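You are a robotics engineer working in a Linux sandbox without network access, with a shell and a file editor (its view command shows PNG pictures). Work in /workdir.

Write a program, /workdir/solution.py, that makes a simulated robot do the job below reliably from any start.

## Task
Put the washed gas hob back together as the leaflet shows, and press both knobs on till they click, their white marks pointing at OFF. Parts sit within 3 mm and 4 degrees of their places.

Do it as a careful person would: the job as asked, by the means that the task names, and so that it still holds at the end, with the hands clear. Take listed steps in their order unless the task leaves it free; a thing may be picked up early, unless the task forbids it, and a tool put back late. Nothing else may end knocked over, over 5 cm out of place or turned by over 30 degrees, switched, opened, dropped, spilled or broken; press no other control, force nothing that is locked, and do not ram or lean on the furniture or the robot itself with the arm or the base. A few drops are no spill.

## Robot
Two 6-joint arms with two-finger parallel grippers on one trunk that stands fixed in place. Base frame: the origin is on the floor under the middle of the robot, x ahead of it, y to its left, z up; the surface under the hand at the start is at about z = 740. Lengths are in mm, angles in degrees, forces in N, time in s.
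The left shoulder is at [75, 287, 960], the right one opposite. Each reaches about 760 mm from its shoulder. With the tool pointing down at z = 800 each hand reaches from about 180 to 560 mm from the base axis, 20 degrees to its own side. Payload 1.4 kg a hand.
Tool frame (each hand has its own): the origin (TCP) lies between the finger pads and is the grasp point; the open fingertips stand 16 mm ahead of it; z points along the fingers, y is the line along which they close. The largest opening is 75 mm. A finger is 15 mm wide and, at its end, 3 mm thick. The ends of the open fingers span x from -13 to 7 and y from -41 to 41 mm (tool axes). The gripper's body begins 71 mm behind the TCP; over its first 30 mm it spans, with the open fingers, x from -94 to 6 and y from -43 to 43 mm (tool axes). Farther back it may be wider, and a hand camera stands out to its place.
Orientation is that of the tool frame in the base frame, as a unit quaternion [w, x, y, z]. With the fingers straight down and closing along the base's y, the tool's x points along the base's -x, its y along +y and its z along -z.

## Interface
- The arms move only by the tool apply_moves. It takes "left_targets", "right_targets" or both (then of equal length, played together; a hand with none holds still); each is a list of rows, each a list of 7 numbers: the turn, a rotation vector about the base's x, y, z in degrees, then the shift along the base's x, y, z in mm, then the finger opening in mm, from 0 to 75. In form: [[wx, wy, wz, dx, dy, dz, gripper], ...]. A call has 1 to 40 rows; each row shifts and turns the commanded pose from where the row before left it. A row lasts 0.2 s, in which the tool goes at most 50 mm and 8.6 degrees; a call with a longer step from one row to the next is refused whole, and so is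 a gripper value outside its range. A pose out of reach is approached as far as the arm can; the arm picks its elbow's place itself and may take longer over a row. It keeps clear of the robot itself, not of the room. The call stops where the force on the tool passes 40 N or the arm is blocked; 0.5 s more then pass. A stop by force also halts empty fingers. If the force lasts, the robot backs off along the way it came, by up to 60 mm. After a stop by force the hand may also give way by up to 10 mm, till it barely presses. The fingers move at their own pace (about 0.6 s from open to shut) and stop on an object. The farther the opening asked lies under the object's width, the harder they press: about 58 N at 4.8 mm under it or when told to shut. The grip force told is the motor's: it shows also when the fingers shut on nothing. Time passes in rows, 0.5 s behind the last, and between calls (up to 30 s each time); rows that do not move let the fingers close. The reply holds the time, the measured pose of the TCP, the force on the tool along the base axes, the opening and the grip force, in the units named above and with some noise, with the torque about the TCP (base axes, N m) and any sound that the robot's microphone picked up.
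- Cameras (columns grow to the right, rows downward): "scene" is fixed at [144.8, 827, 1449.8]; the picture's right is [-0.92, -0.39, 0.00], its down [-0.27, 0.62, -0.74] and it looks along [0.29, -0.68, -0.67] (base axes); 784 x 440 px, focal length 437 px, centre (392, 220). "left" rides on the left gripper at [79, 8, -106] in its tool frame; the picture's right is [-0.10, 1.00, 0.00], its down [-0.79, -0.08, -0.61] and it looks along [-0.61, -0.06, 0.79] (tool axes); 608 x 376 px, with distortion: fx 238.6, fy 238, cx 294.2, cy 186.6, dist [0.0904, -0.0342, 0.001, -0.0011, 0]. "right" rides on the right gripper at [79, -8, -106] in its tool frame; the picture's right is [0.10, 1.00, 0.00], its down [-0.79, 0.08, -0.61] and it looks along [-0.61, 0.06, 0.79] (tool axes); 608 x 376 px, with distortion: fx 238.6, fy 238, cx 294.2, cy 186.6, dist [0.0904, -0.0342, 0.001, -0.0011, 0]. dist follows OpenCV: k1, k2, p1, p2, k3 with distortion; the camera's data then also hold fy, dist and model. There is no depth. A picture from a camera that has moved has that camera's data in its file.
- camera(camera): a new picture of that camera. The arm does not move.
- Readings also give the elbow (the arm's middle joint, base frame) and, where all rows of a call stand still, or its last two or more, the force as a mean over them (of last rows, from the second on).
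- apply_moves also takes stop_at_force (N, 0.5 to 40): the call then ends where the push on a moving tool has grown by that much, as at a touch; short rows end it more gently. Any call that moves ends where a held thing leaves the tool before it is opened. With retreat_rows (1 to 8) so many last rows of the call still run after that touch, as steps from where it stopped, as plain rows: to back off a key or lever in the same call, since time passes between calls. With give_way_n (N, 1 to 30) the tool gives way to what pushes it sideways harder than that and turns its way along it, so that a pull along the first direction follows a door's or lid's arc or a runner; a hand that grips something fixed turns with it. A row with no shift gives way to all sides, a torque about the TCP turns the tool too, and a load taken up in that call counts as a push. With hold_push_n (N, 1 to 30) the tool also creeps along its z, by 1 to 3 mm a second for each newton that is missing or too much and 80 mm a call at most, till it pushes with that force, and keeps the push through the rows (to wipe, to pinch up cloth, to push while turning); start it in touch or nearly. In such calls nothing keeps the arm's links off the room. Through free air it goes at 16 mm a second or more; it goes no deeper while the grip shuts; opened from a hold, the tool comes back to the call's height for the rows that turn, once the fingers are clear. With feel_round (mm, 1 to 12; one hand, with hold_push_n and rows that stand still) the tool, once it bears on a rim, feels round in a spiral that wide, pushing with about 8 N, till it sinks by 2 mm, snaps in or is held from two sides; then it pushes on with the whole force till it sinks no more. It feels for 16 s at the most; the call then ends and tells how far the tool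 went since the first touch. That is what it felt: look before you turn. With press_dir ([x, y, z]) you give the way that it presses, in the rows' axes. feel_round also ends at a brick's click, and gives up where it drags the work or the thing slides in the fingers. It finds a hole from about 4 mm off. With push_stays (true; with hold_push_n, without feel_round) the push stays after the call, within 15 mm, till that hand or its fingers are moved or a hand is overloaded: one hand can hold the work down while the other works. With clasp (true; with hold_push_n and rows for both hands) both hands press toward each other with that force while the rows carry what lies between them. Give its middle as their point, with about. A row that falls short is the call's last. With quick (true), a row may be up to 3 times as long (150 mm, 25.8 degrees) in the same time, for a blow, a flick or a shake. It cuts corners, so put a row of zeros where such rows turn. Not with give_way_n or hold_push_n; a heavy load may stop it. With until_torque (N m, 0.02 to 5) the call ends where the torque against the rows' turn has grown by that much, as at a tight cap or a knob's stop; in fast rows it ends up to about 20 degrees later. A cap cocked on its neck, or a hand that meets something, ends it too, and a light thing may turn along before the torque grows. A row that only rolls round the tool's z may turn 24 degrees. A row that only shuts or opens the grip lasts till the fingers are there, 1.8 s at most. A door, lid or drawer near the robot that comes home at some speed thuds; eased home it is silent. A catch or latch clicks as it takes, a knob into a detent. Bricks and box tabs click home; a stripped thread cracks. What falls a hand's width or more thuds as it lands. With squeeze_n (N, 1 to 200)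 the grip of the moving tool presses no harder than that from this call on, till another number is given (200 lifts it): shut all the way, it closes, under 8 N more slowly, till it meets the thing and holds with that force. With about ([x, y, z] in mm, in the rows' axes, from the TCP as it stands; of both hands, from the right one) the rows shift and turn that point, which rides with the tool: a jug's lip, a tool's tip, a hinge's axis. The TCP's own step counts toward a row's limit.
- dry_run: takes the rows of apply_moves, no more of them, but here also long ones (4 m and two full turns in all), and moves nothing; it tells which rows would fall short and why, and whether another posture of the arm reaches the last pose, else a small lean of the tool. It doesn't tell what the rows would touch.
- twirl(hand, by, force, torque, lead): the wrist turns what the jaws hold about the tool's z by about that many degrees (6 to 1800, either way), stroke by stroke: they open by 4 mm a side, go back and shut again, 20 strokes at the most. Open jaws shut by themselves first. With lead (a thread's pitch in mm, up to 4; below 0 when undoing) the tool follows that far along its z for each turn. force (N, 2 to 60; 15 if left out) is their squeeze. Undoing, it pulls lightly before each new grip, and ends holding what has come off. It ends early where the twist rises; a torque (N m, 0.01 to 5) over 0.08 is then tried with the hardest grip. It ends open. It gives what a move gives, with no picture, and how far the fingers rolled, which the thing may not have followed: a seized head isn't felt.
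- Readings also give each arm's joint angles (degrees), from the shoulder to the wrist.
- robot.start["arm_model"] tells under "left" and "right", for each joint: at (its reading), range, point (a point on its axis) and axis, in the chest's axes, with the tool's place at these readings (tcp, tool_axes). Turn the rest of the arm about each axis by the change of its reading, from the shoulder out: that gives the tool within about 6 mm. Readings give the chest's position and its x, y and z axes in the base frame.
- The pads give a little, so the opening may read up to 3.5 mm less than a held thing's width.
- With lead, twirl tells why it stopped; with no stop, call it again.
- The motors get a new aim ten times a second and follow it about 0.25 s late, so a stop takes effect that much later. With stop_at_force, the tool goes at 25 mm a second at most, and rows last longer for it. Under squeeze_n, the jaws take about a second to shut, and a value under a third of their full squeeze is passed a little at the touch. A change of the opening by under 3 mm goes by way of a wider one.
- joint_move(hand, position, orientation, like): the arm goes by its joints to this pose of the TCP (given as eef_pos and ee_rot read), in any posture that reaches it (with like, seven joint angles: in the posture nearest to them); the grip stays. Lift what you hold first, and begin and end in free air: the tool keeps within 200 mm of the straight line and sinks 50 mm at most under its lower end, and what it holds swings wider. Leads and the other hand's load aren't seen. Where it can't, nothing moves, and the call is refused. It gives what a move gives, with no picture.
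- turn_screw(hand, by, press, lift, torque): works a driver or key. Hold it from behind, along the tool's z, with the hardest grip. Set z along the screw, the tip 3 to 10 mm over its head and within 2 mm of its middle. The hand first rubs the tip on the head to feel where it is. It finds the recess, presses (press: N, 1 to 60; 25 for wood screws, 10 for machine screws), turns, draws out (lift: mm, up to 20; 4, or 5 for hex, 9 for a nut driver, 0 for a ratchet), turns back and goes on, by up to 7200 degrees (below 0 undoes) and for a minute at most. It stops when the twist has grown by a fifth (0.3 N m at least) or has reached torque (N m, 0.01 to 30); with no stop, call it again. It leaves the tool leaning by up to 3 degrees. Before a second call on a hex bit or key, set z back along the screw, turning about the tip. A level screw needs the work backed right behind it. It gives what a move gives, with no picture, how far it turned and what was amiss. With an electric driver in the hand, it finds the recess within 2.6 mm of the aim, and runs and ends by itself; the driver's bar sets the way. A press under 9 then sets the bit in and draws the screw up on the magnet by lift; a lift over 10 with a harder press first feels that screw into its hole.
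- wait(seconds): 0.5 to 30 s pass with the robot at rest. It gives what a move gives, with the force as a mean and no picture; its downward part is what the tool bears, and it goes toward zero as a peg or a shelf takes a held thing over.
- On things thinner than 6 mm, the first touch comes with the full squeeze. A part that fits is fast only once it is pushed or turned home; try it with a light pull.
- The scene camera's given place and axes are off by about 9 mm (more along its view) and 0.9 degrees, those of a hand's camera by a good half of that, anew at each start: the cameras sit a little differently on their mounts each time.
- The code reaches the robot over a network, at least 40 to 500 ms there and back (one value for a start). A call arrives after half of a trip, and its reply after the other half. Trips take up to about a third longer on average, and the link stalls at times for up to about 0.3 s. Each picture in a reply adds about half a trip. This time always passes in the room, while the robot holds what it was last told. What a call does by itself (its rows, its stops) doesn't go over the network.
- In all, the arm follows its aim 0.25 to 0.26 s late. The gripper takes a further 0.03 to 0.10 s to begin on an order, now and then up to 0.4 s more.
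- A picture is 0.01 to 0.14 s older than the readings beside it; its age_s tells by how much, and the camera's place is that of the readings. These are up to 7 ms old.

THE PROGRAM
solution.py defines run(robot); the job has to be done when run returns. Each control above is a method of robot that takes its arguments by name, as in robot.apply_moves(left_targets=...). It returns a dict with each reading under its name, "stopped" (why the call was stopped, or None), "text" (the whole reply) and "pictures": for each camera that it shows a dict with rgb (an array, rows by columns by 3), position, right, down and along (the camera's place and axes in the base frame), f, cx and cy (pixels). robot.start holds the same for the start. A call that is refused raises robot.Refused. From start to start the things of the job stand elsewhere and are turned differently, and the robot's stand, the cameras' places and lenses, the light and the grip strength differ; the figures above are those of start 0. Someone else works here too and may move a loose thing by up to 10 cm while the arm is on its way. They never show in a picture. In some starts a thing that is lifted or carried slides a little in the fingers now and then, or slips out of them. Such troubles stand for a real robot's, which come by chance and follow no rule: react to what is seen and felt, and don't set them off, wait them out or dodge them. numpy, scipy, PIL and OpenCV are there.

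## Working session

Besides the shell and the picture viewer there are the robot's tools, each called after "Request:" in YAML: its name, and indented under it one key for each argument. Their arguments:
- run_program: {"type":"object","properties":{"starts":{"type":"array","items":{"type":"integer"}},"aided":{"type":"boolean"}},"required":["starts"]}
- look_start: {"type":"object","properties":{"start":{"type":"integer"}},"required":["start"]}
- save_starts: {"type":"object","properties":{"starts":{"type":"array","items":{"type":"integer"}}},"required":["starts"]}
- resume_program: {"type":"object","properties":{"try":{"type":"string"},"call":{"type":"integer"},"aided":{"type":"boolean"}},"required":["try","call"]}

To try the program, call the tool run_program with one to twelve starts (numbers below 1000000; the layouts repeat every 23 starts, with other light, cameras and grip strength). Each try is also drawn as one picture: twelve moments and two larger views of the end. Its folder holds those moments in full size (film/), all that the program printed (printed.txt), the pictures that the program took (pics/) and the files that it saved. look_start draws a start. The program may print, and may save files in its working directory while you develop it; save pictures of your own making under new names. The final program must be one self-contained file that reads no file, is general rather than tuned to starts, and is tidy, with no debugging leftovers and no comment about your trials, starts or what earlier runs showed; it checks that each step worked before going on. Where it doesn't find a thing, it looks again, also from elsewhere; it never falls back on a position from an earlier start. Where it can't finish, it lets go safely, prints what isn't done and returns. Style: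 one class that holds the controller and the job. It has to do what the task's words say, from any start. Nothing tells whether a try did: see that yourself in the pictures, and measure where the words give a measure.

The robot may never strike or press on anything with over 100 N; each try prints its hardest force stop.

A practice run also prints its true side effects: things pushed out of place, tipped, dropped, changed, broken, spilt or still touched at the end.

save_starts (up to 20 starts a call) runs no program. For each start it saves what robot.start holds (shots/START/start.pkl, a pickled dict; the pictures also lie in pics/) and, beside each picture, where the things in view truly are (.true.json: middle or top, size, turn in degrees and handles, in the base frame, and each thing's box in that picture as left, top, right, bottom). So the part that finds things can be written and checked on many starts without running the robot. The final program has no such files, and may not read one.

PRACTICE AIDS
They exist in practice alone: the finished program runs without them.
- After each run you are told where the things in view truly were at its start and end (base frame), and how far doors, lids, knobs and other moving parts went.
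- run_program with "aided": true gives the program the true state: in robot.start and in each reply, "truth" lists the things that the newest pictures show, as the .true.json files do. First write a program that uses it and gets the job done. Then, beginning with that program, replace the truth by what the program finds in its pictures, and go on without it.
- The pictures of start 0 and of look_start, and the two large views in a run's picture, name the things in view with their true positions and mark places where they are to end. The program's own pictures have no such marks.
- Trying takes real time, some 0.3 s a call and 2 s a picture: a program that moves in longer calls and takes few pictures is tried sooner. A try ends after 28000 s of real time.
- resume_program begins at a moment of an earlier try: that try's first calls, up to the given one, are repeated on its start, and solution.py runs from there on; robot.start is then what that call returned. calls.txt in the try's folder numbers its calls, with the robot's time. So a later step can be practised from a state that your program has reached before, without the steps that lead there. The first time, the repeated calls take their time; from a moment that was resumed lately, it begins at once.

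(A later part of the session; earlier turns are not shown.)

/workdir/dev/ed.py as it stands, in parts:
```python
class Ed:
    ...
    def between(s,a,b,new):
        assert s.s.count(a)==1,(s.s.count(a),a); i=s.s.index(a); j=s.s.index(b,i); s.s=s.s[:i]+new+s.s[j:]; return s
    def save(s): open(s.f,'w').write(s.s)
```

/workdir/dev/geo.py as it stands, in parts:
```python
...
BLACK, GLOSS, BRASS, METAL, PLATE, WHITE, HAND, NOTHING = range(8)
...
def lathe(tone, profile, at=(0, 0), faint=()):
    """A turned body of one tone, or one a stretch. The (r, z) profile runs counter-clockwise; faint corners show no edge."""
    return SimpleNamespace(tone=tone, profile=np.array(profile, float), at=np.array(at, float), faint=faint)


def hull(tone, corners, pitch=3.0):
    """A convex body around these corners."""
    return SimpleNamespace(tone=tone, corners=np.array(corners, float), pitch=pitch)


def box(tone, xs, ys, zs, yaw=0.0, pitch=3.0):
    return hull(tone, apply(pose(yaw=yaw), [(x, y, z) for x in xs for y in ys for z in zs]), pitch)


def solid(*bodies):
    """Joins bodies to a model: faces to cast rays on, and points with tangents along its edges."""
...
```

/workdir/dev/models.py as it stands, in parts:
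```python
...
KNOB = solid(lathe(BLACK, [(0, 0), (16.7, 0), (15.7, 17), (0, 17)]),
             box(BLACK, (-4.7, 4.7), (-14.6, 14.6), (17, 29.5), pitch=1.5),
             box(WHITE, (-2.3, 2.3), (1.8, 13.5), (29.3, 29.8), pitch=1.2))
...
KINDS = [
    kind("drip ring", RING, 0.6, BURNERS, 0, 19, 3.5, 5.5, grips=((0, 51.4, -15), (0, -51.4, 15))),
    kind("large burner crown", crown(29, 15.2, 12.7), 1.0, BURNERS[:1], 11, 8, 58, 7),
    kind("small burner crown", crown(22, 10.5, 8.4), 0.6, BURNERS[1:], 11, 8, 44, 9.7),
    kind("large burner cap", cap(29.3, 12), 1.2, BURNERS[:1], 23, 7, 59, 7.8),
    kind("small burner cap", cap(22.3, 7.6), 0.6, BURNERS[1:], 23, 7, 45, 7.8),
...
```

```bash
cd /workdir; cat dev/arm.py; cat dev/debug.py; cat dev/build.py; cat dev/usedev.sh; cat dev/ed.py; cat dev/lg
```

```text
from geo import *
# ---------------------------------------------------------------- the arms

DOWN = np.diag([-1.0, 1.0, -1.0])
SHOULDER_OFFSET, UPPER_ARM, FOREARM, FOREARM_CRANK, WRIST = 20.0, 264.0, 252.2, np.radians(13.76), 74.0
WRIST_TO_TCP = np.array([44.0, 0.0, 167.0])
# The elbow is kept well bent, since a stretched arm is unsteady and falls short of its readings.
JOINT_LOW, JOINT_HIGH = np.radians([[-100, -30, 31, -88, -88, -118], [100, 118, 168, 88, 88, 118]])


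def facing(azimuth, tilt):
    """The tool's axes: pointing down, then tilted forward and swung to the azimuth."""
    return rot([0, 0, np.radians(azimuth)]) @ rot([0, -np.radians(tilt), 0]) @ DOWN


def forward(shoulder, q):
    """The tool's pose at joint angles q (swing, shoulder, elbow, pitch, roll, twist)."""
    bends = np.array([q[1], q[1] + q[2] - FOREARM_CRANK, q[1] + q[2] + q[3]])
    links = np.array([UPPER_ARM, FOREARM, WRIST])
    swing = rot([0, 0, q[0]])
    axes = swing @ rot([0, bends[2] - np.pi, 0]) @ rot([q[4], 0, 0]) @ rot([0, 0, q[5]]) @ DOWN
    wrist = swing @ [SHOULDER_OFFSET + links @ np.sin(bends), 0, links @ np.cos(bends)]
    return pose(shoulder + wrist + axes @ WRIST_TO_TCP, axes)


def inverse(shoulder, tool):
    """The joint angles for a pose of the tool; beyond reach, the elbow's falls under its range."""
    x, y, z = tool[:3, 3] - tool[:3, :3] @ WRIST_TO_TCP - shoulder
    swing = np.arctan2(y, x)
    m = rot([0, 0, -swing]) @ tool[:3, :3] @ DOWN
    pitch = np.pi + np.arctan2(m[0, 2], m[2, 2])
    out, up = np.hypot(x, y) - SHOULDER_OFFSET - WRIST * np.sin(pitch), z - WRIST * np.cos(pitch)
    cosine = (out * out + up * up - UPPER_ARM ** 2 - FOREARM ** 2) / (2 * UPPER_ARM * FOREARM)
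    bend = np.arccos(np.clip(cosine, -1, 1))
    lift = np.arctan2(out, up) - np.arctan2(FOREARM * np.sin(bend), UPPER_ARM + FOREARM * np.cos(bend))
    elbow = bend + FOREARM_CRANK - max(cosine - 1, 0)
    return np.array([swing, lift, elbow, pitch - lift - elbow, -np.arcsin(m[1, 2]), np.arctan2(m[1, 0], m[1, 1])])


# An arm's calibration: what lies between its readings and the truth, with the values and spreads expected.
OFFSETS, SAG, PLAY, BASE, MOUNT, LOCAL, LENGTH = (*[slice(6 * i, 6 * i + 6) for i in range(6)], 36)
EXPECTED = np.r_[np.zeros(12), np.radians([-.15, 0, 0, 0, -.07, 0]), np.zeros(18), -2.0]
DOUBT = np.r_[np.radians([1, 1, 1, 3.5, 3.5, 3.5]), np.radians([0, .3, .3, .5, .3, 0]), np.radians([.08, .03, .03, .08, .08, .1]),
              30, 30, 10, np.radians([1, 1, 6]), 3.5, 3.5, 3.5, np.radians([.5, .5, .5]),
              .5, .5, .5, np.radians([.12, .12, .12]), 3.0]
SURPRISE = np.r_[np.zeros(18), 3, 3, 0, np.radians([0, 0, .7]), np.zeros(6), 3, 3, 3, np.radians([.4, .4, .4]), 0]
PLAY_WIDTH = np.radians(.15)
STIFFNESS = np.array([80, 80, 80, 10, 10, 10]) * 1000.0      # N mm for each radian that a joint is off its aim


def levers(q):
    """A measure of the arm's own weight on each joint."""
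    upper, fore, hand = np.sin([q[1], q[1] + q[2] - FOREARM_CRANK, q[1] + q[2] + q[3]])
    return np.array([0, upper + fore + .4 * hand, fore + .4 * hand, hand, np.sin(q[4]), 0])


def friction_lag(q):
    """By how much each moving joint trails its aim."""
    return np.radians([.24, .17 + .33 * levers(q)[1], .33, .47, .43, .38])


def yielding(q, point):
    """How far the joints give way for each newton that pulls this point of the tool down."""
    return -(forward(0, q)[2, :3] @ jacobian(lambda angles: forward(0, angles) @ pose(point), q)[:3]) / STIFFNESS


def droop(q, play, x):
    """By how much the true joint angles lie above their readings."""
    return x[OFFSETS] + x[SAG] * levers(q) + x[PLAY] * play


def true_tool(arm, q, x):
    """The tool's true pose at the joint readings q, by the calibration x."""
    tool = forward(0, q + droop(q, arm.play, x)) @ pose((0, 0, x[LENGTH]))
    return nudged(pose(arm.shoulder), x[BASE]) @ nudged(tool, x[LOCAL])


def joints_for(arm, tool):
    """The joint readings at which the tool truly has this pose."""
    x = arm.calibration
    tool = inv(nudged(pose(arm.shoulder), x[BASE])) @ tool @ inv(nudged(pose((0, 0, x[LENGTH])), x[LOCAL]))
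    q = inverse(0, tool)
    return q - droop(q - x[OFFSETS], arm.play, x)


def rates_of(arm, frame):
    """How a frame that rides on the tool shifts and turns with each joint, along and about the world's axes."""
    axes = (true_tool(arm, arm.q, arm.calibration) @ frame)[:3, :3]
    return np.kron(np.eye(2), axes) @ jacobian(lambda q: true_tool(arm, q, arm.calibration) @ frame, arm.q)


def room_in_joints(q):
    """Degrees from the nearest joint limit."""
    return np.degrees(np.minimum(q - JOINT_LOW, JOINT_HIGH - q).min(-1))


FINGERTIP, PAD = 16.4, np.array([-1.0, 0.0, 10.0])
HAND_BODY = solid(box(HAND, (-94, 7), (-66, 66), (-102, -57), pitch=80))


@lru_cache(maxsize=200)
def fingers(opening):
    tip = [(6, 0, 16.4), (6, 2.6, 16.4), (-6.1, 0, 15.4), (6, 7.4, -10.8), (6, 0, -10.8), (-20, 1, -2)]
    root = [(-6.1, 0, 15.4), (6, 7.4, -10.8), (6, 0, -10.8), (6, 22.4, -46.4), (6, 24.2, -59), (6, 3, -59),
            (-48.5, 1.5, -23), (-66, 3, -38), (-66, 3, -59)]
    return solid(*[hull(HAND, [(x, side * (y + opening / 2), z) for x, y, z in corners])
                   for side in (1, -1) for corners in (tip, root)])


def hand_balls(arm, opening):
    """Balls (x, y, z, radius) that stand for the hand; the first twelve make the ends of the fingers."""
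    finger = [(5, 1.5, 15, 1.5), (-6, 1.5, 15, 1.5), (4, 3, 3, 2.5), (-17, 2, 6, 2), (2, 4, -10, 4), (-27, 2, -3, 2),
              (0, 8, -24, 7), (-3, 12, -42, 10), (-38, 3, -13, 3), (-48, 3, -23, 3), (-64, 4, -40, 4)]
    body = [(x, y, z, 12) for x in (-84, -44, -4) for y in (-54, -18, 18, 54) for z in (-70, -95)]
    return np.array([(x, side * (y + opening / 2), z, r) for x, y, z, r in finger for side in (1, -1)] + body
                    + [(*arm.mount[:3, 3] + [9, 0, -13], 22), (40, 0, -110, 16), (-44, 0, -130, 42), (-44, 0, -175, 42)])


def grasp_pose(kind, at, azimuth, tilt, grip):
    """The tool's pose for gripping a part whose underside is at this point."""
    axes, t = facing(0, tilt), np.radians(tilt)
    spot = pose(at, yaw=azimuth) @ pose((*grip[:2], kind.tip), rot([np.radians(grip[2]), 0, 0]))
    return spot @ pose((-(axes @ PAD)[0], 0, FINGERTIP * np.cos(t) + 6 * abs(np.sin(t))), axes)
"""Development wrapper: logs, overlays, checkpoints."""
import sys,pickle,time,traceback,os,json
sys.path.insert(0,'/workdir/dev')
import job
from job import *
from util import draw
np.set_printoptions(precision=1,suppress=True,linewidth=200)
class Spy:
    def __init__(s,robot): s.r=robot; s.n=0; s.start=robot.start; s.Refused=robot.Refused; s.truth=None; s.t=0; s.last=None; s.log=None
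    def __getattr__(s,k):
        f=getattr(s.r,k)
        def g(**a):
            r=f(**a); s.n+=1; s.truth=r.get('truth') or s.truth; s.t=r.get('t',s.t)
            if k=='camera': s.pic=r['pictures'][a['camera']]
            else:
                s.last=r
                ex=[l for l in r['text'].split('\n') if not l.startswith(('t:','left_','right_','chest','stops so far','left joints','right joints'))]
                if ex and s.log: s.log('  REPLY',ex)
            return r
        return g
def d6(a,b):
    d=offset(a,b); return '[%.1f %.1f %.1f | %.1f %.1f %.1f]'%(*d[:3],*np.degrees(d[3:]))
class Dbg(HobAssembly):
    KEEP=True
    def new_arm(s,*a): return None if s.resumed else super().new_arm(*a)
    def __init__(s,robot,resume=None):
        s.resumed=resume; s.target=None; s.stop=None; s.f=open('log.txt','w'); s.t0=time.time(); s.nv=0; s.rec=[]; os.makedirs('v',exist_ok=True); s.quiet=False
        robot=Spy(robot); robot.log=s.log; super().__init__(robot)
        if resume: s.restore('/workdir/runs/%s/v/state%d.pkl'%resume,resume[1])
    def log(s,*a): print('%d %.0f'%(s.robot.n,s.robot.t),*a,file=s.f,flush=True)
    def look(s,arm):
        x0=arm.calibration.copy(); v=super().look(arm); s.nv+=1; v.n=s.nv; s.view=v
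        h=getattr(v,'hob',None)
        inn=d6(true_tool(arm,v.q,x0),true_tool(arm,v.q,arm.calibration))
        s.log('look',v.n,arm.name,'hob',h and '%.2f %d'%(h.share,h.count),'innov',inn)
        if s.KEEP:
            cv2.imwrite('v/%03d.png'%v.n,np.asarray(s.robot.pic['rgb'])[...,::-1])
            pickle.dump(dict(lens={k:w for k,w in s.robot.pic.items() if k!='rgb'},camera=v.camera,tool=v.tool,width=arm.width,hob=s.hob,arm=arm.name,q=v.q,play=arm.play,truth=s.robot.truth,
                parts=[(KINDS.index(p.kind) if False else [k.name for k in KINDS].index(p.kind.name),v.camera@v.tool@arm.grip if p is arm.load else p.place,p is arm.load,p.seat) for p in s.parts]),open('v/%03d.pkl'%v.n,'wb'))
        return v
    def drive(s,arm,w,pace=24,free=True):
        a=s.tool(arm); q0=arm.q; b0=arm.bias; super().drive(arm,w,pace,free); s.rec.append(dict(n=s.robot.n,side=arm.side,q0=q0,w=w,bias=b0,aim=inverse(0,arm.command),q=arm.q,pace=pace,free=free,load=arm.load and arm.load.kind.name,at=arm.load and arm.grip[:3,3])); g=true_tool(arm,w[-1],arm.calibration)
        if pace<18: s.log('  drive' if free else '  press',(g-a)[:3,3],'err',(s.tool(arm)-g)[:3,3],'bias',np.degrees(arm.bias),*(() if free else ('F',np.array(s.robot.last[arm.name+'_ft_force']))))
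    def trim(s,arm,frame,shift,turn=None):
        s.log('  trim',shift,turn and round(turn,1)); super().trim(arm,frame,shift,turn)
    def cross(s,arm,goal):
        super().cross(arm,goal); s.log('  cross',arm.name,goal[:3,3],'err',(s.tool(arm)-goal)[:3,3])
    def set_fingers(s,arm,o):
        a=s.tool(arm); super().set_fingers(arm,o); s.log('  fingers',o,arm.width,'moved',(s.tool(arm)-a)[:3,3])
    def examine(s,view,kind,place,others,*a,**k):
        f=super().examine(view,kind,place,others,*a,**k)
        s.ex=getattr(s,'ex',[])[-8:]+[f]
        if not s.quiet: s.log('  examine',kind.name,'q %.2f share %.2f n %d'%(f.quality,f.share,f.count),d6(place,f.place))
        return f
    def collect(s,*a,**k):
        s.quiet=True; t=time.time(); n=len(s.parts); super().collect(*a,**k); s.quiet=False
        for p in s.parts[n:]: s.log('  found',p.kind.name,p.place[:3,3],'yaw %.0f q %.2f'%(yaw_of(p.place),p.quality))
        s.log('collect %.1fs'%(time.time()-t),'missing',[k.name for k in KINDS if s.missing(k)])
    def plan(s,part,seat):
        t=time.time(); p=super().plan(part,seat)
        s.log('PLAN',part.kind.name,p.arm.name,'grip',p.grip,'tilt',p.tilt,'az %.0f -> %.0f'%(wrap(yaw_of(part.place)+p.bearing),wrap(yaw_of(p.target)+p.bearing)),'cost %.1f'%p.cost,'final' if p.final else 'RELAY',p.target[:3,3],'%.1fs'%(time.time()-t)); return p
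    def track_load(s,view):
        arm=view.arm; g=arm.grip; g0=arm.first_grip; s.quiet=True; s.ex=[]; super().track_load(view); s.quiet=False
        s.log('  load q','%.2f'%s.ex[0].quality,'%.2f'%max([0]+[f.quality for f in s.ex[1:]]),'SLID' if g0 is not arm.first_grip else '',d6(g0,arm.grip),'' if s.target is None else 'off '+d6(s.target,s.tool(arm)@arm.grip))
    def put(s,arm,target,seat):
        s.target=target; s.log('PUT',arm.load.kind.name,seat); super().put(arm,target,seat); s.target=None
    def press_home(s,arm):
        r=super().press_home(arm); s.log('PRESSED',r,s.robot.last.get(arm.name+'_mean force')); return r
    def recover(s,arm):
        s.log('RECOVER',arm.name,arm.load and arm.load.kind.name,arm.width); super().recover(arm)
    def search(s,kind,near=None):
        s.log('SEARCH',kind.name,near); super().search(kind,near)
    def advance(s,kind,index):
        try: return super().advance(kind,index)
        except RuntimeError as e: s.log('TROUBLE',e); raise
    def pick(s,part,plan):
        s.target=None; super().pick(part,plan)
    def is_seated(s,arm,part,target):
        r=super().is_seated(arm,part,target); s.log('SEATED',part.kind.name,r,d6(target,part.place)); return r
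    def install(s,kind,index):
        s.save(); s.log('INSTALL',kind.name,index,'real %.0f cpu %.0f'%(time.time()-s.t0,time.process_time())); pickle.dump(s.rec,open('rec.pkl','wb'))
        if s.stop is not None and kind.name==s.stop: raise KeyboardInterrupt
        return super().install(kind,index)
    def save(s):
        names=[k.name for k in KINDS]
        st=dict(arms=[{k:v for k,v in vars(a).items()} for a in s.arms],parts=[{**vars(p),'kind':names.index(p.kind.name)} for p in s.parts],hob=s.hob,front=s.front,spots=s.spots)
        if all(a.load is None for a in s.arms): pickle.dump(st,open('v/state%d.pkl'%s.robot.n,'wb'))
    def restore(s,path,n):
        st=pickle.load(open(path,'rb')); s.robot.n=n
        s.arms=[SimpleNamespace(**a) for a in st['arms']]; s.parts=[SimpleNamespace(**{'flat':p['seat'] is None,**p,'kind':KINDS[p['kind']]}) for p in st['parts']]
        s.hob,s.front,s.spots=st['hob'],st['front'],st['spots']
def run(robot,stop=None):
    d=Dbg(robot); d.stop=stop
    try: d.run()
    except KeyboardInterrupt: pass
    except Exception: d.log(traceback.format_exc()); print(traceback.format_exc()[-600:])
    d.log('END real %.0fs cpu %.0f'%(time.time()-d.t0,time.process_time())); pickle.dump(d.rec,open('rec.pkl','wb'))
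    for a in d.arms: d.log(a.name,np.degrees(a.calibration[:18]).round(2).tolist(),a.calibration[18:21],np.degrees(a.calibration[21:24]),a.calibration[24:27],a.calibration[36])
"""Concatenates the sources into the self-contained solution.py."""
import re
HEAD='''"""Puts a gas hob back together with two soft arms.

The hand cameras fit edge models of the hob and its parts to each picture. The hob also serves as the
calibration target that tells where each hand truly is. Every part is picked, lined up over its seat by
sight, lowered and checked, in the order of the leaflet; the knobs are pressed on till they click.
"""
'''
parts=[re.sub(r'^from (geo|arm|models) import \*\n','',open(f'/workdir/dev/{n}.py').read(),flags=re.M).strip('\n') for n in ('geo','models','arm','job')]
open('/workdir/solution.py','w').write(HEAD+'\n\n\n'.join(parts)+'\n')
cat > /workdir/solution.py <<'F'
import sys; sys.path.insert(0,'/workdir/dev'); import debug
def run(robot): debug.run(robot,stop=None)
F
class Ed:
    def __init__(s,f): s.f='/workdir/dev/'+f; s.s=open(s.f).read()
    def sub(s,a,b):
        assert s.s.count(a)==1,(s.s.count(a),a); s.s=s.s.replace(a,b); return s
    def between(s,a,b,new):
        assert s.s.count(a)==1,(s.s.count(a),a); i=s.s.index(a); j=s.s.index(b,i); s.s=s.s[:i]+new+s.s[j:]; return s
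    def save(s): open(s.f,'w').write(s.s)
#!/bin/bash
# lg RUN from to [exclude-regex]
awk -v a=$2 -v b=$3 '$1>=a && $1<=b' /workdir/runs/$1*/log.txt | grep -v "joints allow" | grep -Ev "${4:-^xxxx}" | sed -E 's/^([0-9]+) [0-9]+ +/\1 /; s/ +/ /g; s/\[ /[/g; s/ \]/]/g; s/-0\.0 /0 /g; s/0\.0 /0 /g' | cut -c1-${W:-130}
```

```bash
cd /workdir/dev; python3 - <<'E'
from ed import Ed
Ed('models.py').between('KNOB = solid(','SUPPORT = solid', '''KNOB = solid(lathe(BLACK, [(0, 0), (16.85, 0), (15.7, 17.35), (0, 17.35)]),
             hull(BLACK, [(i * x, j * y, z) for i in (1, -1) for j in (1, -1) for x, y, z in (
                 (5.35, 13.7, 17.35), (4.15, 14.9, 17.35), (5.35, 13.7, 28.6), (4.15, 14.9, 28.6), (4.15, 13.7, 29.8))], 1.5),
             box(WHITE, (-2.15, 2.15), (1.9, 13.65), (29.25, 30), pitch=1.2))
''').save()
E
python3 -c "
import job; print(job.KNOB.points.shape, job.KINDS[-1].height, job.KINDS[-1].radius)"
cd /workdir; sh dev/usedev.sh; cat dev/plans.py; cat shots/12/pics/*scene*.true.json | head -c 3500
```

```text
(364, 3) 30.0 16.85
"""Offline: plan all legs for the saved layouts from the truth."""
import sys,pickle,json,glob; sys.path.insert(0,'/workdir/dev')
from job import *
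def layout(n):
    T={}
    for f in glob.glob(f'/workdir/shots/{n}/pics/*.true.json')+glob.glob(f'/workdir/shots/{n+23}/pics/*.true.json'):
        d=json.load(open(f)); d=d if isinstance(d,list) else d.get('things',d)
        for t in d:
            m=t['centre']; T[(t['name'],round(m[0]/15),round(m[1]/15))]=(t['name'],np.array(m),t['yaw'])
    return list(T.values())
def setup(n):
    s=HobAssembly(SimpleNamespace(start=pickle.load(open(f'/workdir/shots/{n}/start.pkl','rb'))))
    for name,m,yaw in layout(n):
        if name=='gas hob': s.hob=pose((*m[:2],791),yaw=yaw); s.front=s.hob@pose(yaw=0 if s.hob[0,1]>0 else 180)
        for k in KINDS:
            if k.name==name: s.parts.append(SimpleNamespace(kind=k,place=pose((*m[:2],740),yaw=yaw),seat=None,flat=True))
    return s
if __name__=='__main__':
  for n in map(int,sys.argv[1:]):
    s=setup(n); out=[]
    for k in KINDS:
        for i,seat in enumerate(k.seats):
            s.tried=[]; seat=s.hob@seat; o=''
            for leg in range(4):
                c=[p for p in s.parts if p.kind is k and p.seat is None]
                if not c: o='?'; break
                p=max(c,key=lambda p:apply(inv(s.hob),p.place[:3,3])[0]*k.seats[i][0,3])
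                try: pl=s.plan(p,seat)
                except RuntimeError: o+='NONE'; p.place=seat; p.seat=i; break
                s.spots.append((k.radius,p.place)); p.place=pl.target; s.tried=[]
                T=grasp_pose(k,p.place[:3,3],yaw_of(p.place)+pl.bearing,pl.tilt,pl.grip); el=np.degrees(joints_for(pl.arm,lifted(T,15))[2])
                if pl.final: o+='%s%d/%.0f/e%.0f'%(pl.arm.name[0],pl.tilt,pl.cost,el); p.seat=i; break
                o+='R'
            out.append(o)
    print(n,s.hob[:2,3],*out)
{"time_s": 0.0, "things": [{"name": "gas hob", "centre": [658.0, -8.0, 776.0], "size": [380.0, 245.0, 73.0], "yaw": 90.0, "tilt": 0, "foot_top_z": [740.0, 813.0], "box": [281, 129, 398, 246]}, {"name": "drip ring", "centre": [455.0, 468.0, 748.0], "size": [112.0, 112.0, 16.0], "yaw": 40.0, "tilt": 0, "foot_top_z": [740.0, 756.0], "box": [334, 331, 381, 380]}, {"name": "large burner crown", "centre": [414.0, -211.0, 749.0], "size": [58.0, 58.0, 19.0], "yaw": -79.0, "tilt": 0, "foot_top_z": [740.0, 759.0], "box": [426, 148, 444, 164]}, {"name": "large burner cap", "centre": [467.0, 313.0, 748.0], "size": [59.0, 59.0, 16.0], "yaw": -78.0, "tilt": 0, "foot_top_z": [740.0, 757.0], "box": [361, 285, 371, 306]}, {"name": "pan support", "centre": [636.0, 392.0, 765.0], "size": [140.0, 140.0, 50.0], "yaw": 165.0, "tilt": 0, "foot_top_z": [740.0, 790.0], "box": [259, 268, 338, 344]}, {"name": "knob bezel", "centre": [412.0, 156.0, 744.0], "size": [40.0, 40.0, 9.0], "yaw": -27.0, "tilt": 0, "foot_top_z": [740.0, 749.0], "box": [400, 244, 413, 257]}, {"name": "drip ring", "centre": [462.0, -353.0, 748.0], "size": [112.0, 112.0, 16.0], "yaw": 87.0, "tilt": 0, "foot_top_z": [740.0, 756.0], "box": [414, 113, 446, 138]}, {"name": "small burner crown", "centre": [386.0, 293.0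, 749.0], "size": [44.0, 44.0, 19.0], "yaw": 177.0, "tilt": 0, "foot_top_z": [740.0, 759.0]}, {"name": "small burner cap", "centre": [476.0, -94.0, 748.0], "size": [45.0, 45.0, 16.0], "yaw": -112.0, "tilt": 0, "foot_top_z": [740.0, 757.0], "box": [401, 173, 415, 185]}, {"name": "pan support", "centre": [636.0, -321.0, 765.0], "size": [140.0, 140.0, 50.0], "yaw": 80.0, "tilt": 0, "foot_top_z": [740.0, 790.0], "box": [354, 99, 406, 142]}, {"name": "knob bezel", "centre": [427.0, -25.0, 744.0], "size": [40.0, 40.0, 9.0], "yaw": -100.0, "tilt": 0, "foot_top_z": [740.0, 749.0], "box": [411, 194, 424, 206]}, {"name": "hob knob", "centre": [445.0, 41.0, 755.0], "size": [34.0, 32.0, 30.0], "yaw": -47.0, "tilt": 0, "foot_top_z": [740.0, 769.0], "box": [401, 208, 412, 221]}, {"name": "hob knob", "centre": [487.0, -182.0, 755.0], "size": [34.0, 32.0, 30.0], "yaw": 55.0, "tilt": 0, "foot_top_z": [740.0, 769.0], "box": [406, 151, 416, 164]}]}
```

Request:
run_program:
  starts: [21,7]
  aided: true

```text
start 21: the program ran to its end; ended at 824 s after 385 calls; force stops 0; side effects: none; picture: runs/024_start21/film.png
truly, at the start (base frame, mm): gas hob middle [658.0, 2.0, 776.0], turned -89.0 degrees; drip ring middle [432.0, 414.0, 748.0], turned -73.0 degrees; large burner crown middle [424.0, -235.0, 749.0], turned -92.0 degrees; large burner cap middle [449.0, 202.0, 748.0], turned -81.0 degrees; pan support middle [641.0, 328.0, 765.0], turned 61.0 degrees; knob bezel middle [430.0, 67.0, 744.0], turned -129.0 degrees; drip ring middle [541.0, -367.0, 748.0], turned -82.0 degrees; small burner crown middle [463.0, 293.0, 749.0], turned 97.0 degrees; small burner cap middle [489.0, -122.0, 748.0], turned -96.0 degrees; pan support middle [718.0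, -318.0, 765.0], turned -21.0 degrees; knob bezel middle [402.0, -58.0, 744.0], turned 108.0 degrees; hob knob middle [467.0, -30.0, 755.0], turned -96.0 degrees; hob knob middle [579.0, -261.0, 755.0], turned -135.0 degrees
truly, at the end (base frame, mm): gas hob middle [658.0, 2.0, 776.0], turned -89.0 degrees; drip ring middle [691.0, 96.0, 798.0], turned -129.0 degrees; large burner crown middle [690.0, 96.0, 811.0], turned -49.0 degrees; large burner cap middle [690.0, 96.0, 822.0], turned -89.0 degrees; pan support middle [690.0, 96.0, 815.0], turned 91.0 degrees; knob bezel middle [569.0, 93.0, 794.0], turned -118.0 degrees; drip ring middle [693.0, -90.0, 798.0], turned -61.0 degrees; small burner crown middle [693.0, -90.0, 811.0], turned 59.0 degrees; small burner cap middle [692.0, -90.0, 822.0], turned -95.0 degrees; pan support middle [694.0, -90.0, 815.0], turned 1.0 degrees; knob bezel middle [572.0, -92.0, 794.0], turned 91.0 degrees; hob knob middle [568.0, 94.0, 814.0], turned -89.0 degrees; hob knob middle [572.0, -92.0, 814.0], turned -89.0 degrees
The hob is put together.

start 7: the program ran to its end; ended at 862 s after 381 calls; force stops 0; side effects: none; picture: runs/024_start7/film.png
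truly, at the start (base frame, mm): gas hob middle [451.0, -33.0, 776.0], turned -92.0 degrees; drip ring middle [291.0, 373.0, 748.0], turned 109.0 degrees; large burner crown middle [239.0, -131.0, 749.0], turned -7.0 degrees; large burner cap middle [205.0, 179.0, 748.0], turned 93.0 degrees; pan support middle [536.0, 303.0, 765.0], turned 111.0 degrees; knob bezel middle [252.0, -44.0, 744.0], turned 93.0 degrees; drip ring middle [302.0, -469.0, 748.0], turned -124.0 degrees; small burner crown middle [307.0, 245.0, 749.0], turned 110.0 degrees; small burner cap middle [206.0, -244.0, 748.0], turned -6.0 degrees; pan support middle [587.0, -381.0, 765.0], turned -70.0 degrees; knob bezel middle [272.0, 106.0, 744.0], turned 65.0 degrees; hob knob middle [201.0, 48.0, 755.0], turned -32.0 degrees; hob knob middle [384.0, -275.0, 755.0], turned -109.0 degrees; potato middle [430.0, 740.0, 937.0], turned 90.0 degrees; colander middle [130.0, 780.0, 953.0], turned 110.0 degrees
truly, at the end (base frame, mm): gas hob middle [451.0, -33.0, 776.0], turned -92.0 degrees; drip ring middle [487.0, 60.0, 798.0], turned 35.0 degrees; large burner crown middle [487.0, 59.0, 811.0], turned 22.0 degrees; large burner cap middle [488.0, 59.0, 822.0], turned -58.0 degrees; pan support middle [488.0, 60.0, 815.0], turned 88.0 degrees; knob bezel middle [360.0, -124.0, 794.0], turned 33.0 degrees; drip ring middle [482.0, -126.0, 798.0], turned -63.0 degrees; small burner crown middle [483.0, -127.0, 811.0], turned 60.0 degrees; small burner cap middle [483.0, -127.0, 822.0], turned 73.0 degrees; pan support middle [482.0, -127.0, 815.0], turned -2.0 degrees; knob bezel middle [366.0, 62.0, 794.0], turned 114.0 degrees; hob knob middle [365.0, 63.0, 814.0], turned -91.0 degrees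; hob knob middle [360.0, -123.0, 814.0], turned -92.0 degrees; colander middle [130.0, 780.0, 953.0], turned 110.0 degrees; potato middle [430.0, 740.0, 937.0], turned 90.0 degrees
Trying again: the large burner cap is not where it was
Trying again: the small burner cap is not where it was
Trying again: the small burner cap is not where it was
Trying again: the pan support is not where it was
Trying again: the hob knob is not where it was
Trying again: the hob knob is not where it was
The hob is put together.
```

```bash
cd /workdir; grep -E "PLAN|TROUBLE|SEATED|SEARCH|RECOVER|SLID|heard|PRESSED|INSTALL|END|found|collect" runs/024_start7/log.txt | cut -c1-170
```

```text
31 78   found hob knob [ 390.9 -272.1  739.9] yaw -108 q 0.91
31 78   found pan support [535.2 307.1 740.6] yaw 21 q 0.89
31 78   found large burner cap [206.5 179.4 739.9] yaw -0 q 0.89
31 78   found hob knob [203.4  47.9 739.9] yaw -32 q 0.89
31 78   found small burner crown [308.2 247.  740. ] yaw -0 q 0.88
31 78   found pan support [ 594.5 -376.7  740.6] yaw 20 q 0.87
31 78   found knob bezel [274.2 106.9 739.9] yaw 0 q 0.85
31 78   found drip ring [290.8 374.7 739.9] yaw 0 q 0.82
31 78   found knob bezel [255.9 -42.4 739.9] yaw -0 q 0.80
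31 78   found large burner crown [ 244.5 -129.6  739.9] yaw 0 q 0.78
31 78   found small burner cap [ 211.8 -243.1  739.8] yaw 0 q 0.77
31 78   found drip ring [ 309.7 -468.   739.9] yaw 0 q 0.59
31 78 collect 37.6s missing []
31 78 INSTALL drip ring 0 real 94 cpu 43
31 78 PLAN drip ring left grip (0, -51.4, 15) tilt 11 az 20 -> -51 cost 0.5 final [489.6  62.9 791. ] 0.4s
40 125   load q 0.25 0.50 SLID [2.1 1.1 2.0 | 2.6 1.6 0.0] 
53 149 SEATED drip ring True [-0.3 0.0 -0.3 | 0.0 0.0 -0.0]
53 149 INSTALL drip ring 1 real 141 cpu 45
53 149 PLAN drip ring right grip (0, 51.4, -15) tilt 11 az -10 -> 49 cost 0.4 final [ 486.5 -123.1  791. ] 0.4s
62 170   load q 0.30 0.59 SLID [1.5 -0.5 2.5 | -2.1 0.9 -0.0] 
73 193 SEATED drip ring True [1.3 0.4 -0.5 | -0.1 0.1 0.0]
73 193 INSTALL large burner crown 0 real 177 cpu 48
73 193 PLAN large burner crown left grip (0, 0, 0) tilt 11 az -60 -> -31 cost 1.7 final [489.6  62.9 802. ] 0.3s
95 242 SEATED large burner crown True [0.3 -0.3 0.4 | -0.3 0.1 0.0]
95 242 INSTALL small burner crown 0 real 219 cpu 51
95 242 PLAN small burner crown right grip (0, 0, 0) tilt 34 az 70 -> 19 cost 2.4 final [ 486.5 -123.1  802. ] 0.2s
117 293 SEATED small burner crown True [-0.3 0.5 0.6 | 0.2 -0.2 -0.0]
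117 293 INSTALL large burner cap 0 real 262 cpu 52
117 293 PLAN large burner cap left grip (0, 0, 0) tilt -5 az -20 -> -131 cost 4.5 final [489.6  62.9 814. ] 0.2s
123 310 TROUBLE the large burner cap is not where it was
123 310 RECOVER left None 74.9
125 314 RECOVER right None 58.3
125 314 SEARCH large burner cap [205.7 179.3 739.8]
127 318   found large burner cap [205.8 179.1 739.8] yaw 0 q 0.84
127 318 collect 0.6s missing []
127 318 PLAN large burner cap left grip (0, 0, 0) tilt -12 az 20 -> -131 cost 4.8 final [489.6  62.9 814. ] 0.2s
140 351   load q 0.46 0.81 SLID [0.8 0.0 0.3 | 0.4 -2.5 -0.0] off [-2.2 2.9 18.1 | 1.5 -2.0 0.1]
150 371 SEATED large burner cap True [-0.3 -0.2 -0.0 | 0.1 -0.1 0.0]
150 371 INSTALL small burner cap 0 real 321 cpu 56
150 371 PLAN small burner cap right grip (0, 0, 0) tilt -5 az 20 -> 119 cost 3.0 final [ 486.5 -123.1  814. ] 0.2s
156 387 TROUBLE the small burner cap is not where it was
156 387 RECOVER left None 72.7
156 387 RECOVER right None 67.3
158 391 SEARCH small burner cap [ 211.4 -243.1  739.9]
160 395   found small burner cap [ 211.5 -243.3  740.1] yaw 0 q 0.65
160 395 collect 0.6s missing []
160 395 PLAN small burner cap right grip (0, 0, 0) tilt -12 az -20 -> 119 cost 3.4 final [ 486.5 -123.1  814. ] 0.2s
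165 405 TROUBLE the small burner cap is not where it was
165 405 RECOVER left None 72.7
165 405 RECOVER right None 67.0
167 409 SEARCH small burner cap [ 211.8 -243.2  739.8]
169 415   found small burner cap [ 211.7 -243.3  740. ] yaw -0 q 0.73
169 415 collect 0.7s missing []
169 415 PLAN small burner cap right grip (0, 0, 0) tilt -12 az 40 -> 119 cost 4.9 final [ 486.5 -123.1  814. ] 0.2s
180 438   load q 0.55 0.69 SLID [0.8 0.3 -0.8 | 0.3 -0.7 0.0] off [0.5 -0.4 32.5 | 0.1 -1.1 -0.2]
182 441   load q 0.53 0.71 SLID [0.3 0.2 0.3 | 1.0 -1.2 -0.0] off [1.6 -2.5 16.9 | 0.2 -1.7 0.1]
206 476 SEATED small burner cap True [0.1 -0.6 -0.2 | 0.2 0.1 0.0]
206 476 INSTALL pan support 0 real 416 cpu 64
206 476 PLAN pan support left grip (-47, 0, 0) tilt 20 az 21 -> -1 cost 1.1 final [489.6  62.9 791. ] 0.0s
234 532 SEATED pan support True [0.3 0.6 -0.4 | 0.0 0.0 -0.1]
234 532 INSTALL pan support 1 real 459 cpu 68
234 532 PLAN pan support right grip (-47, 0, 0) tilt 20 az 20 -> -1 cost 0.5 final [ 486.5 -123.1  791. ] 0.0s
237 545 TROUBLE the pan support is not where it was
237 545 RECOVER left None 19.8
237 545 RECOVER right None 22.3
239 549 SEARCH pan support [ 594.5 -376.7  740.6]
241 553   found pan support [ 511.9 -384.3  740. ] yaw 10 q 0.91
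241 553 collect 6.3s missing []
241 553 PLAN pan support right grip (-47, 0, 0) tilt 11 az -80 -> -1 cost 1.2 final [ 486.5 -123.1  791. ] 0.0s
274 616 SEATED pan support True [-0.2 -0.2 -0.5 | 0.1 0.0 0.0]
274 616 INSTALL knob bezel 0 real 519 cpu 79
274 616 PLAN knob bezel left grip (0, 0, 0) tilt 20 az -70 -> -21 cost 1.1 final [367.7  65.  791. ] 0.3s
293 658 SEATED knob bezel True [0.2 -0.4 0.2 | 0.0 0.1 0.0]
293 658 INSTALL knob bezel 1 real 548 cpu 82
293 658 PLAN knob bezel right grip (0, 0, 0) tilt 11 az 60 -> -1 cost 0.7 final [ 364.5 -121.   791. ] 0.3s
314 703 SEATED knob bezel True [0.2 -0.3 -0.3 | 0.1 0.0 -0.0]
314 703 INSTALL hob knob 0 real 582 cpu 84
314 703 PLAN hob knob left grip (0, 0, 0) tilt -5 az -22 -> -81 cost 2.9 final [367.7  65.  800. ] 0.3s
320 721 TROUBLE the hob knob is not where it was
320 721 RECOVER left None 54.4
322 725 RECOVER right None 53.6
322 725 SEARCH hob knob [203.6  47.8 739.8]
324 731   found hob knob [203.8  47.7 739.7] yaw -32 q 0.88
324 731 collect 4.7s missing []
324 731 PLAN hob knob left grip (0, 0, 0) tilt -5 az 8 -> -51 cost 5.9 final [367.7  65.  800. ] 0.3s
326 742 TROUBLE the hob knob is not where it was
326 742 RECOVER left None 54.4
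328 747 RECOVER right None 53.6
328 747 SEARCH hob knob [203.8  47.7 739.7]
330 753   found hob knob [203.8  47.8 739.7] yaw -32 q 0.88
330 753 collect 4.9s missing []
330 753 PLAN hob knob left grip (0, 0, 0) tilt -12 az -32 -> -91 cost 6.4 final [367.7  65.  800. ] 1.7s
347 793   REPLY ['heard: snap']
347 793 PRESSED True [0.34, -0.23, 11.45]
351 798 SEATED hob knob True [0.1 -0.3 0.2 | -0.0 0.4 -0.1]
351 798 INSTALL hob knob 1 real 653 cpu 99
351 798 PLAN hob knob right grip (0, 0, 0) tilt 20 az 12 -> 29 cost 1.4 final [ 364.5 -121.   800. ] 0.3s
373 845   REPLY ['heard: snap']
373 845 PRESSED True [0.19, -0.76, 11.04]
377 850 SEATED hob knob True [0.1 0.2 -0.1 | -0.0 -0.2 -0.1]
377 850 RECOVER left None 46.8
378 853 RECOVER right None 46.8
381 862 END real 701s cpu 102
```

View /workdir/runs/024_start7/film.png

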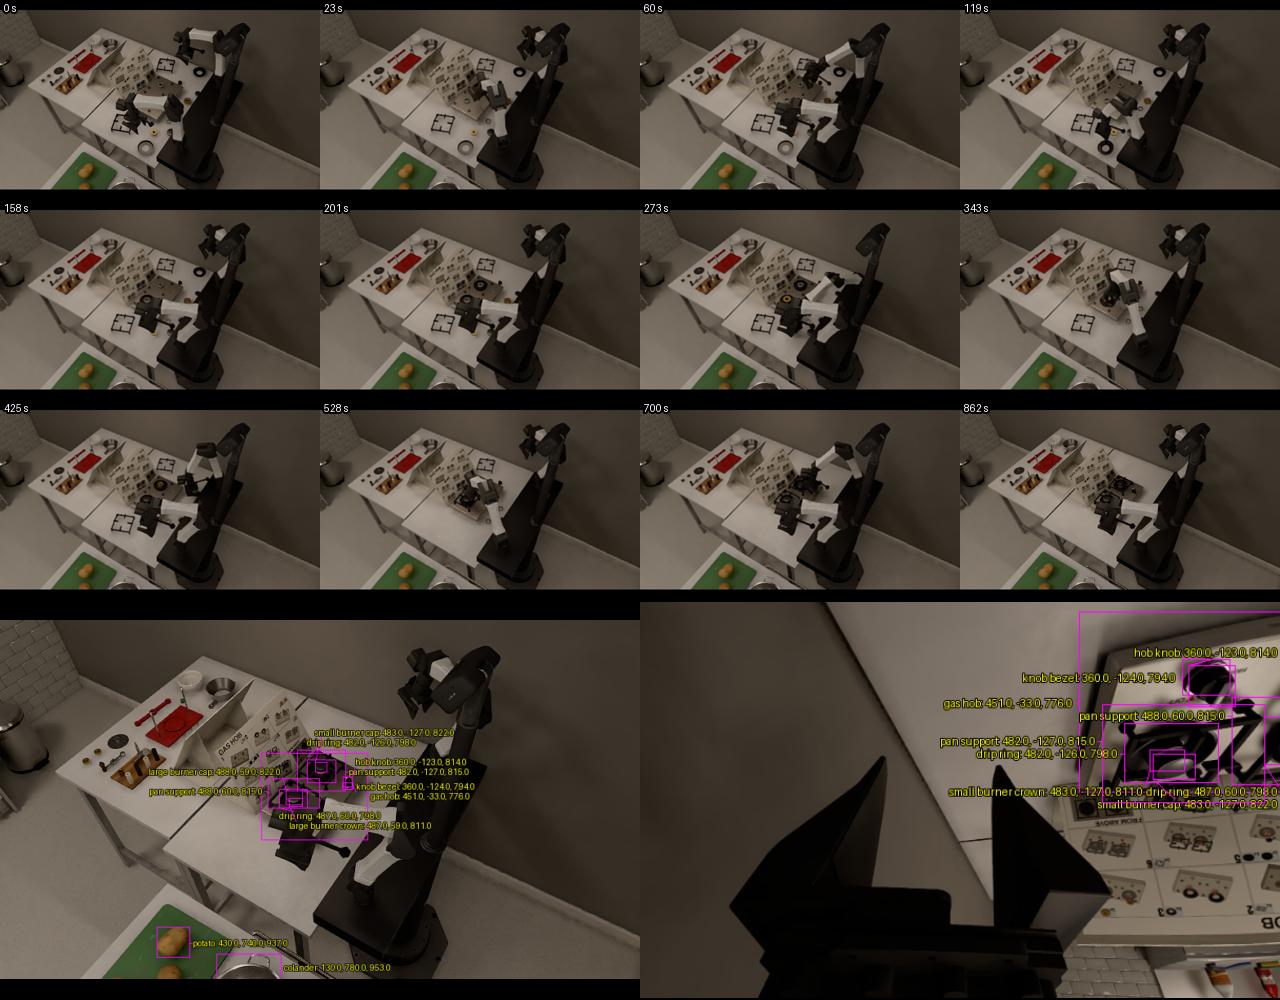

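```bash
cd /workdir; dev/lg 024_start7 117 124; dev/lg 024_start7 150 166; dev/lg 024_start7 314 327; cat /tmp/v.py; cat /tmp/full.py
```

```text
117 look 45 right hob 0.84 260 innov [0.4 0.1 0.2 | 0 0 -0.0]
117 examine small burner crown q 0.69 share 0.69 n 81 [-0.3 0.5 0.6 | 0.2 -0.2 -0.0]
117 examine small burner crown q 0.68 share 0.68 n 80 [-0.3 1.0 0.5 | 0.9 -0.1 -0.0]
117 SEATED small burner crown True [-0.3 0.5 0.6 | 0.2 -0.2 -0.0]
117 INSTALL large burner cap 0 real 262 cpu 52
117 PLAN large burner cap left grip (0, 0, 0) tilt -5 az -20 -> -131 cost 4.5 final [489.6 62.9 814.] 0.2s
118 cross right [220. -394.7 1020.] err [0.7 -1. 0.4]
119 cross left [206.4 179.5 799.6] err [1.4 -0.1 -0.3]
120 look 46 left hob 0.00 0 innov [-0.1 0.8 -0.2 | 0.1 0 -0.1]
120 examine large burner cap q 0.49 share 0.49 n 36 [-0.7 -0.1 -0.1 | 0 0 -0.0]
120 examine large burner cap q 0.49 share 0.49 n 36 [-1.6 0.6 -0.1 | 0 0 -0.0]
121 drive [-2.4 -0.6 -18.1] err [0.6 -0.6 -0.3] bias [0. -0.1 -0.1 0.1 0.1 0.]
122 drive [-1.3 -0.3 -16.7] err [-0.5 1.5 -0.4] bias [0. -0.1 -0.1 0.2 0.1 0.]
123 look 47 left hob 0.00 0 innov [0 0 0 | 0 0 -0.0]
123 examine large burner cap q 0.00 share 0.16 n 11 [0 0.6 0.1 | 0 0 0.0]
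123 TROUBLE the large burner cap is not where it was
123 RECOVER left None 74.9
124 fingers 75 74.9 moved [0. 0. 0.]
150 look 57 left hob 0.89 452 innov [-0.1 -0.5 -0.4 | -0.1 0 0.1]
150 examine large burner cap q 0.51 share 0.54 n 26 [-0.3 -0.2 0 | 0.1 -0.1 -0.0]
150 examine large burner cap q 0.55 share 0.57 n 28 [-0.1 -0.1 -0.6 | 1.2 -0.6 -0.0]
150 SEATED large burner cap True [-0.3 -0.2 0 | 0.1 -0.1 0.0]
150 INSTALL small burner cap 0 real 321 cpu 56
150 PLAN small burner cap right grip (0, 0, 0) tilt -5 az 20 -> 119 cost 3.0 final [486.5 -123.1 814.] 0.2s
151 cross left [220. 365.3 1020.] err [-0.3 1.7 2.6]
152 cross right [211.6 -243.1 799.5] err [1.5 -0.5 -0.5]
153 look 58 right hob 0.00 0 innov [-0.1 0.2 -0.1 | 0 0 -0.0]
153 examine small burner cap q 0.63 share 0.63 n 39 [-0.4 0 0 | 0.1 0 -0.0]
154 drive [-1.8 -0.4 -17.7] err [0.8 0.9 -0.6] bias [-0.1 -0.2 0.1 -0.1 -0. 0.]
155 drive [-1.2 0.5 -16.4] err [0.3 -0.1 -0.1] bias [-0.1 -0.1 -0. 0. -0. 0.]
156 look 59 right hob 0.00 0 innov [0 0 0 | 0 0 -0.0]
156 examine small burner cap q 0.00 share 0.25 n 15 [0.4 0.2 0 | 0 0 0.0]
156 TROUBLE the small burner cap is not where it was
156 RECOVER left None 72.7
156 RECOVER right None 67.3
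157 fingers 75 74.9 moved [-0.3 -0.2 0.1]
158 drive [-0.2 0.5 39.9] err [-1.3 -1.3 -1.] bias [-0.1 -0.3 -0. 0. -0. 0.]
158 SEARCH small burner cap [211.4 -243.1 739.9]
159 cross right [200.6 -247.4 918.7] err [0.9 -0.9 -0.9]
160 look 60 right hob 0.86 180 innov [-0.1 -0.2 -0.1 | 0 0 0.0]
160 found small burner cap [211.5 -243.3 740.1] yaw 0 q 0.65
160 collect 0.6s missing []
160 PLAN small burner cap right grip (0, 0, 0) tilt -12 az -20 -> 119 cost 3.4 final [486.5 -123.1 814.] 0.2s
161 cross right [212.6 -243.7 800.2] err [1.5 -0.2 1.1]
162 look 61 right hob 0.96 81 innov [0.3 0.5 0.1 | 0 0.1 -0.2]
162 examine small burner cap q 0.90 share 0.90 n 57 [0.3 0.1 -0.3 | 0 0 -0.0]
163 drive [-1.2 0.3 -19.4] err [0.7 -0.7 0.4] bias [0. -0. -0. -0. -0. 0.]
164 drive [-0.5 -0.5 -17.6] err [-1.9 1. -0.5] bias [0. -0.1 -0.1 -0. -0. 0.]
165 look 62 right hob 0.87 39 innov [-0.1 0 0.1 | 0 0 0.0]
165 examine small burner cap q 0.00 share 0.72 n 44 [0.2 0.1 0.1 | 0 0 0.0]
165 examine small burner cap q 0.00 share 0.72 n 44 [0.5 -1.0 0.1 | 0 0 -0.0]
165 TROUBLE the small burner cap is not where it was
165 RECOVER left None 72.7
165 RECOVER right None 67.0
166 fingers 75 74.9 moved [0.4 0.4 -0.2]
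314 look 121 right hob 0.88 329 innov [-0.1 -0.5 0.5 | 0.1 0 0.1]
314 examine knob bezel q 0.91 share 0.91 n 100 [0.2 -0.3 -0.3 | 0.1 0 -0.0]
314 examine knob bezel q 0.96 share 0.96 n 92 [0.4 0 -0.8 | 0.3 -0.4 0.0]
314 SEATED knob bezel True [0.2 -0.3 -0.3 | 0.1 0 -0.0]
314 INSTALL hob knob 0 real 582 cpu 84
314 PLAN hob knob left grip (0, 0, 0) tilt -5 az -22 -> -81 cost 2.9 final [367.7 65. 800.] 0.3s
315 cross right [220. -394.7 1020.] err [0.2 -0.7 1.]
316 cross left [203.3 48. 814.8] err [4.2 -0.6 0.4]
317 look 122 left hob 0.91 29 innov [-0.4 -0.4 -0.6 | 0 -0.1 0.0]
317 examine hob knob q 0.80 share 0.80 n 98 [0.2 0 -0.1 | -0.1 0.1 -0.9]
318 drive [-2.7 2.1 -19.1] err [-1.2 -1.6 0.3] bias [0.1 -0.1 0. 0. 0. -0.]
319 drive [-0.4 0.4 -35.2] err [0.5 -0.9 0.6] bias [0.1 0. 0. 0.1 0. -0.]
320 look 123 left hob 0.57 8 innov [0.1 0 0.1 | 0 0 -0.0]
320 examine hob knob q 0.00 share 0.17 n 26 [0.4 0.3 0.1 | 0 0 -1.0]
320 TROUBLE the hob knob is not where it was
320 RECOVER left None 54.4
321 fingers 68.4 68.4 moved [-0.9 1.1 -1.2]
322 drive [-1.4 -1. 40.1] err [-0. 3.7 -1.5] bias [0.1 -0.1 0. -0.1 0. -0.]
322 RECOVER right None 53.6
322 SEARCH hob knob [203.6 47.8 739.8]
323 cross left [186.8 79.7 915.6] err [2.1 0.1 0.]
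324 look 124 left hob 0.91 294 innov [0.2 0.4 0.2 | -0.1 0.1 -0.0]
324 found hob knob [203.8 47.7 739.7] yaw -32 q 0.88
324 collect 4.7s missing []
324 PLAN hob knob left grip (0, 0, 0) tilt -5 az 8 -> -51 cost 5.9 final [367.7 65. 800.] 0.3s
325 cross left [203.6 47.6 814.6] err [1. -0.3 0.6]
326 look 125 left hob 0.89 56 innov [-0.3 -0.2 -0.2 | 0.1 -0.1 -0.0]
326 examine hob knob q 0.35 share 0.35 n 41 [-0.1 0.6 -0.1 | 0 0 -0.3]
326 TROUBLE the hob knob is not where it was
326 RECOVER left None 54.4
327 fingers 68.4 68.4 moved [-0.3 0.4 -0.8]
import sys; sys.path.insert(0,'/workdir/dev')
from off import *
run=sys.argv[1]; ims=[]
for n in map(int,sys.argv[3:]):
    v=view(run,n); k=int(sys.argv[2]); i=[j for j,p in enumerate(v.d['parts']) if p[0]==k]; i=min(i,key=lambda j:np.linalg.norm(v.things[j][1][:3,3]-v.tool[:3,3]))
    m,p=v.things[i]; r=KINDS[k].radius*1.5
    ims.append(np.vstack([crop(v,p@pose((0,0,KINDS[k].height/2)),r,260),crop(v,p@pose((0,0,KINDS[k].height/2)),r,260,[(m,p)],others=v.hand)]))
cv2.imwrite('/tmp/p.png',np.hstack(ims))
import sys; sys.path.insert(0,'/workdir/dev')
from off import *
run=sys.argv[1]; ims=[]
for n in map(int,sys.argv[2:]):
    v=view(run,n); im=draw(v,v.hobthing+v.things,others=v.hand,k=2,crop=False); im=cv2.resize(im,None,fx=.65,fy=.65,interpolation=cv2.INTER_AREA); cv2.putText(im,str(n),(3,14),0,.5,(0,255,255),1); ims.append(im)
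if len(ims)%2: ims.append(0*ims[0])
cv2.imwrite('/tmp/p.png',np.vstack([np.hstack(ims[i:i+2]) for i in range(0,len(ims),2)]))
```

```bash
cd /workdir; python3 /tmp/full.py 024_start7 46 47 59 62 123 125
```

```text
(no output)
```

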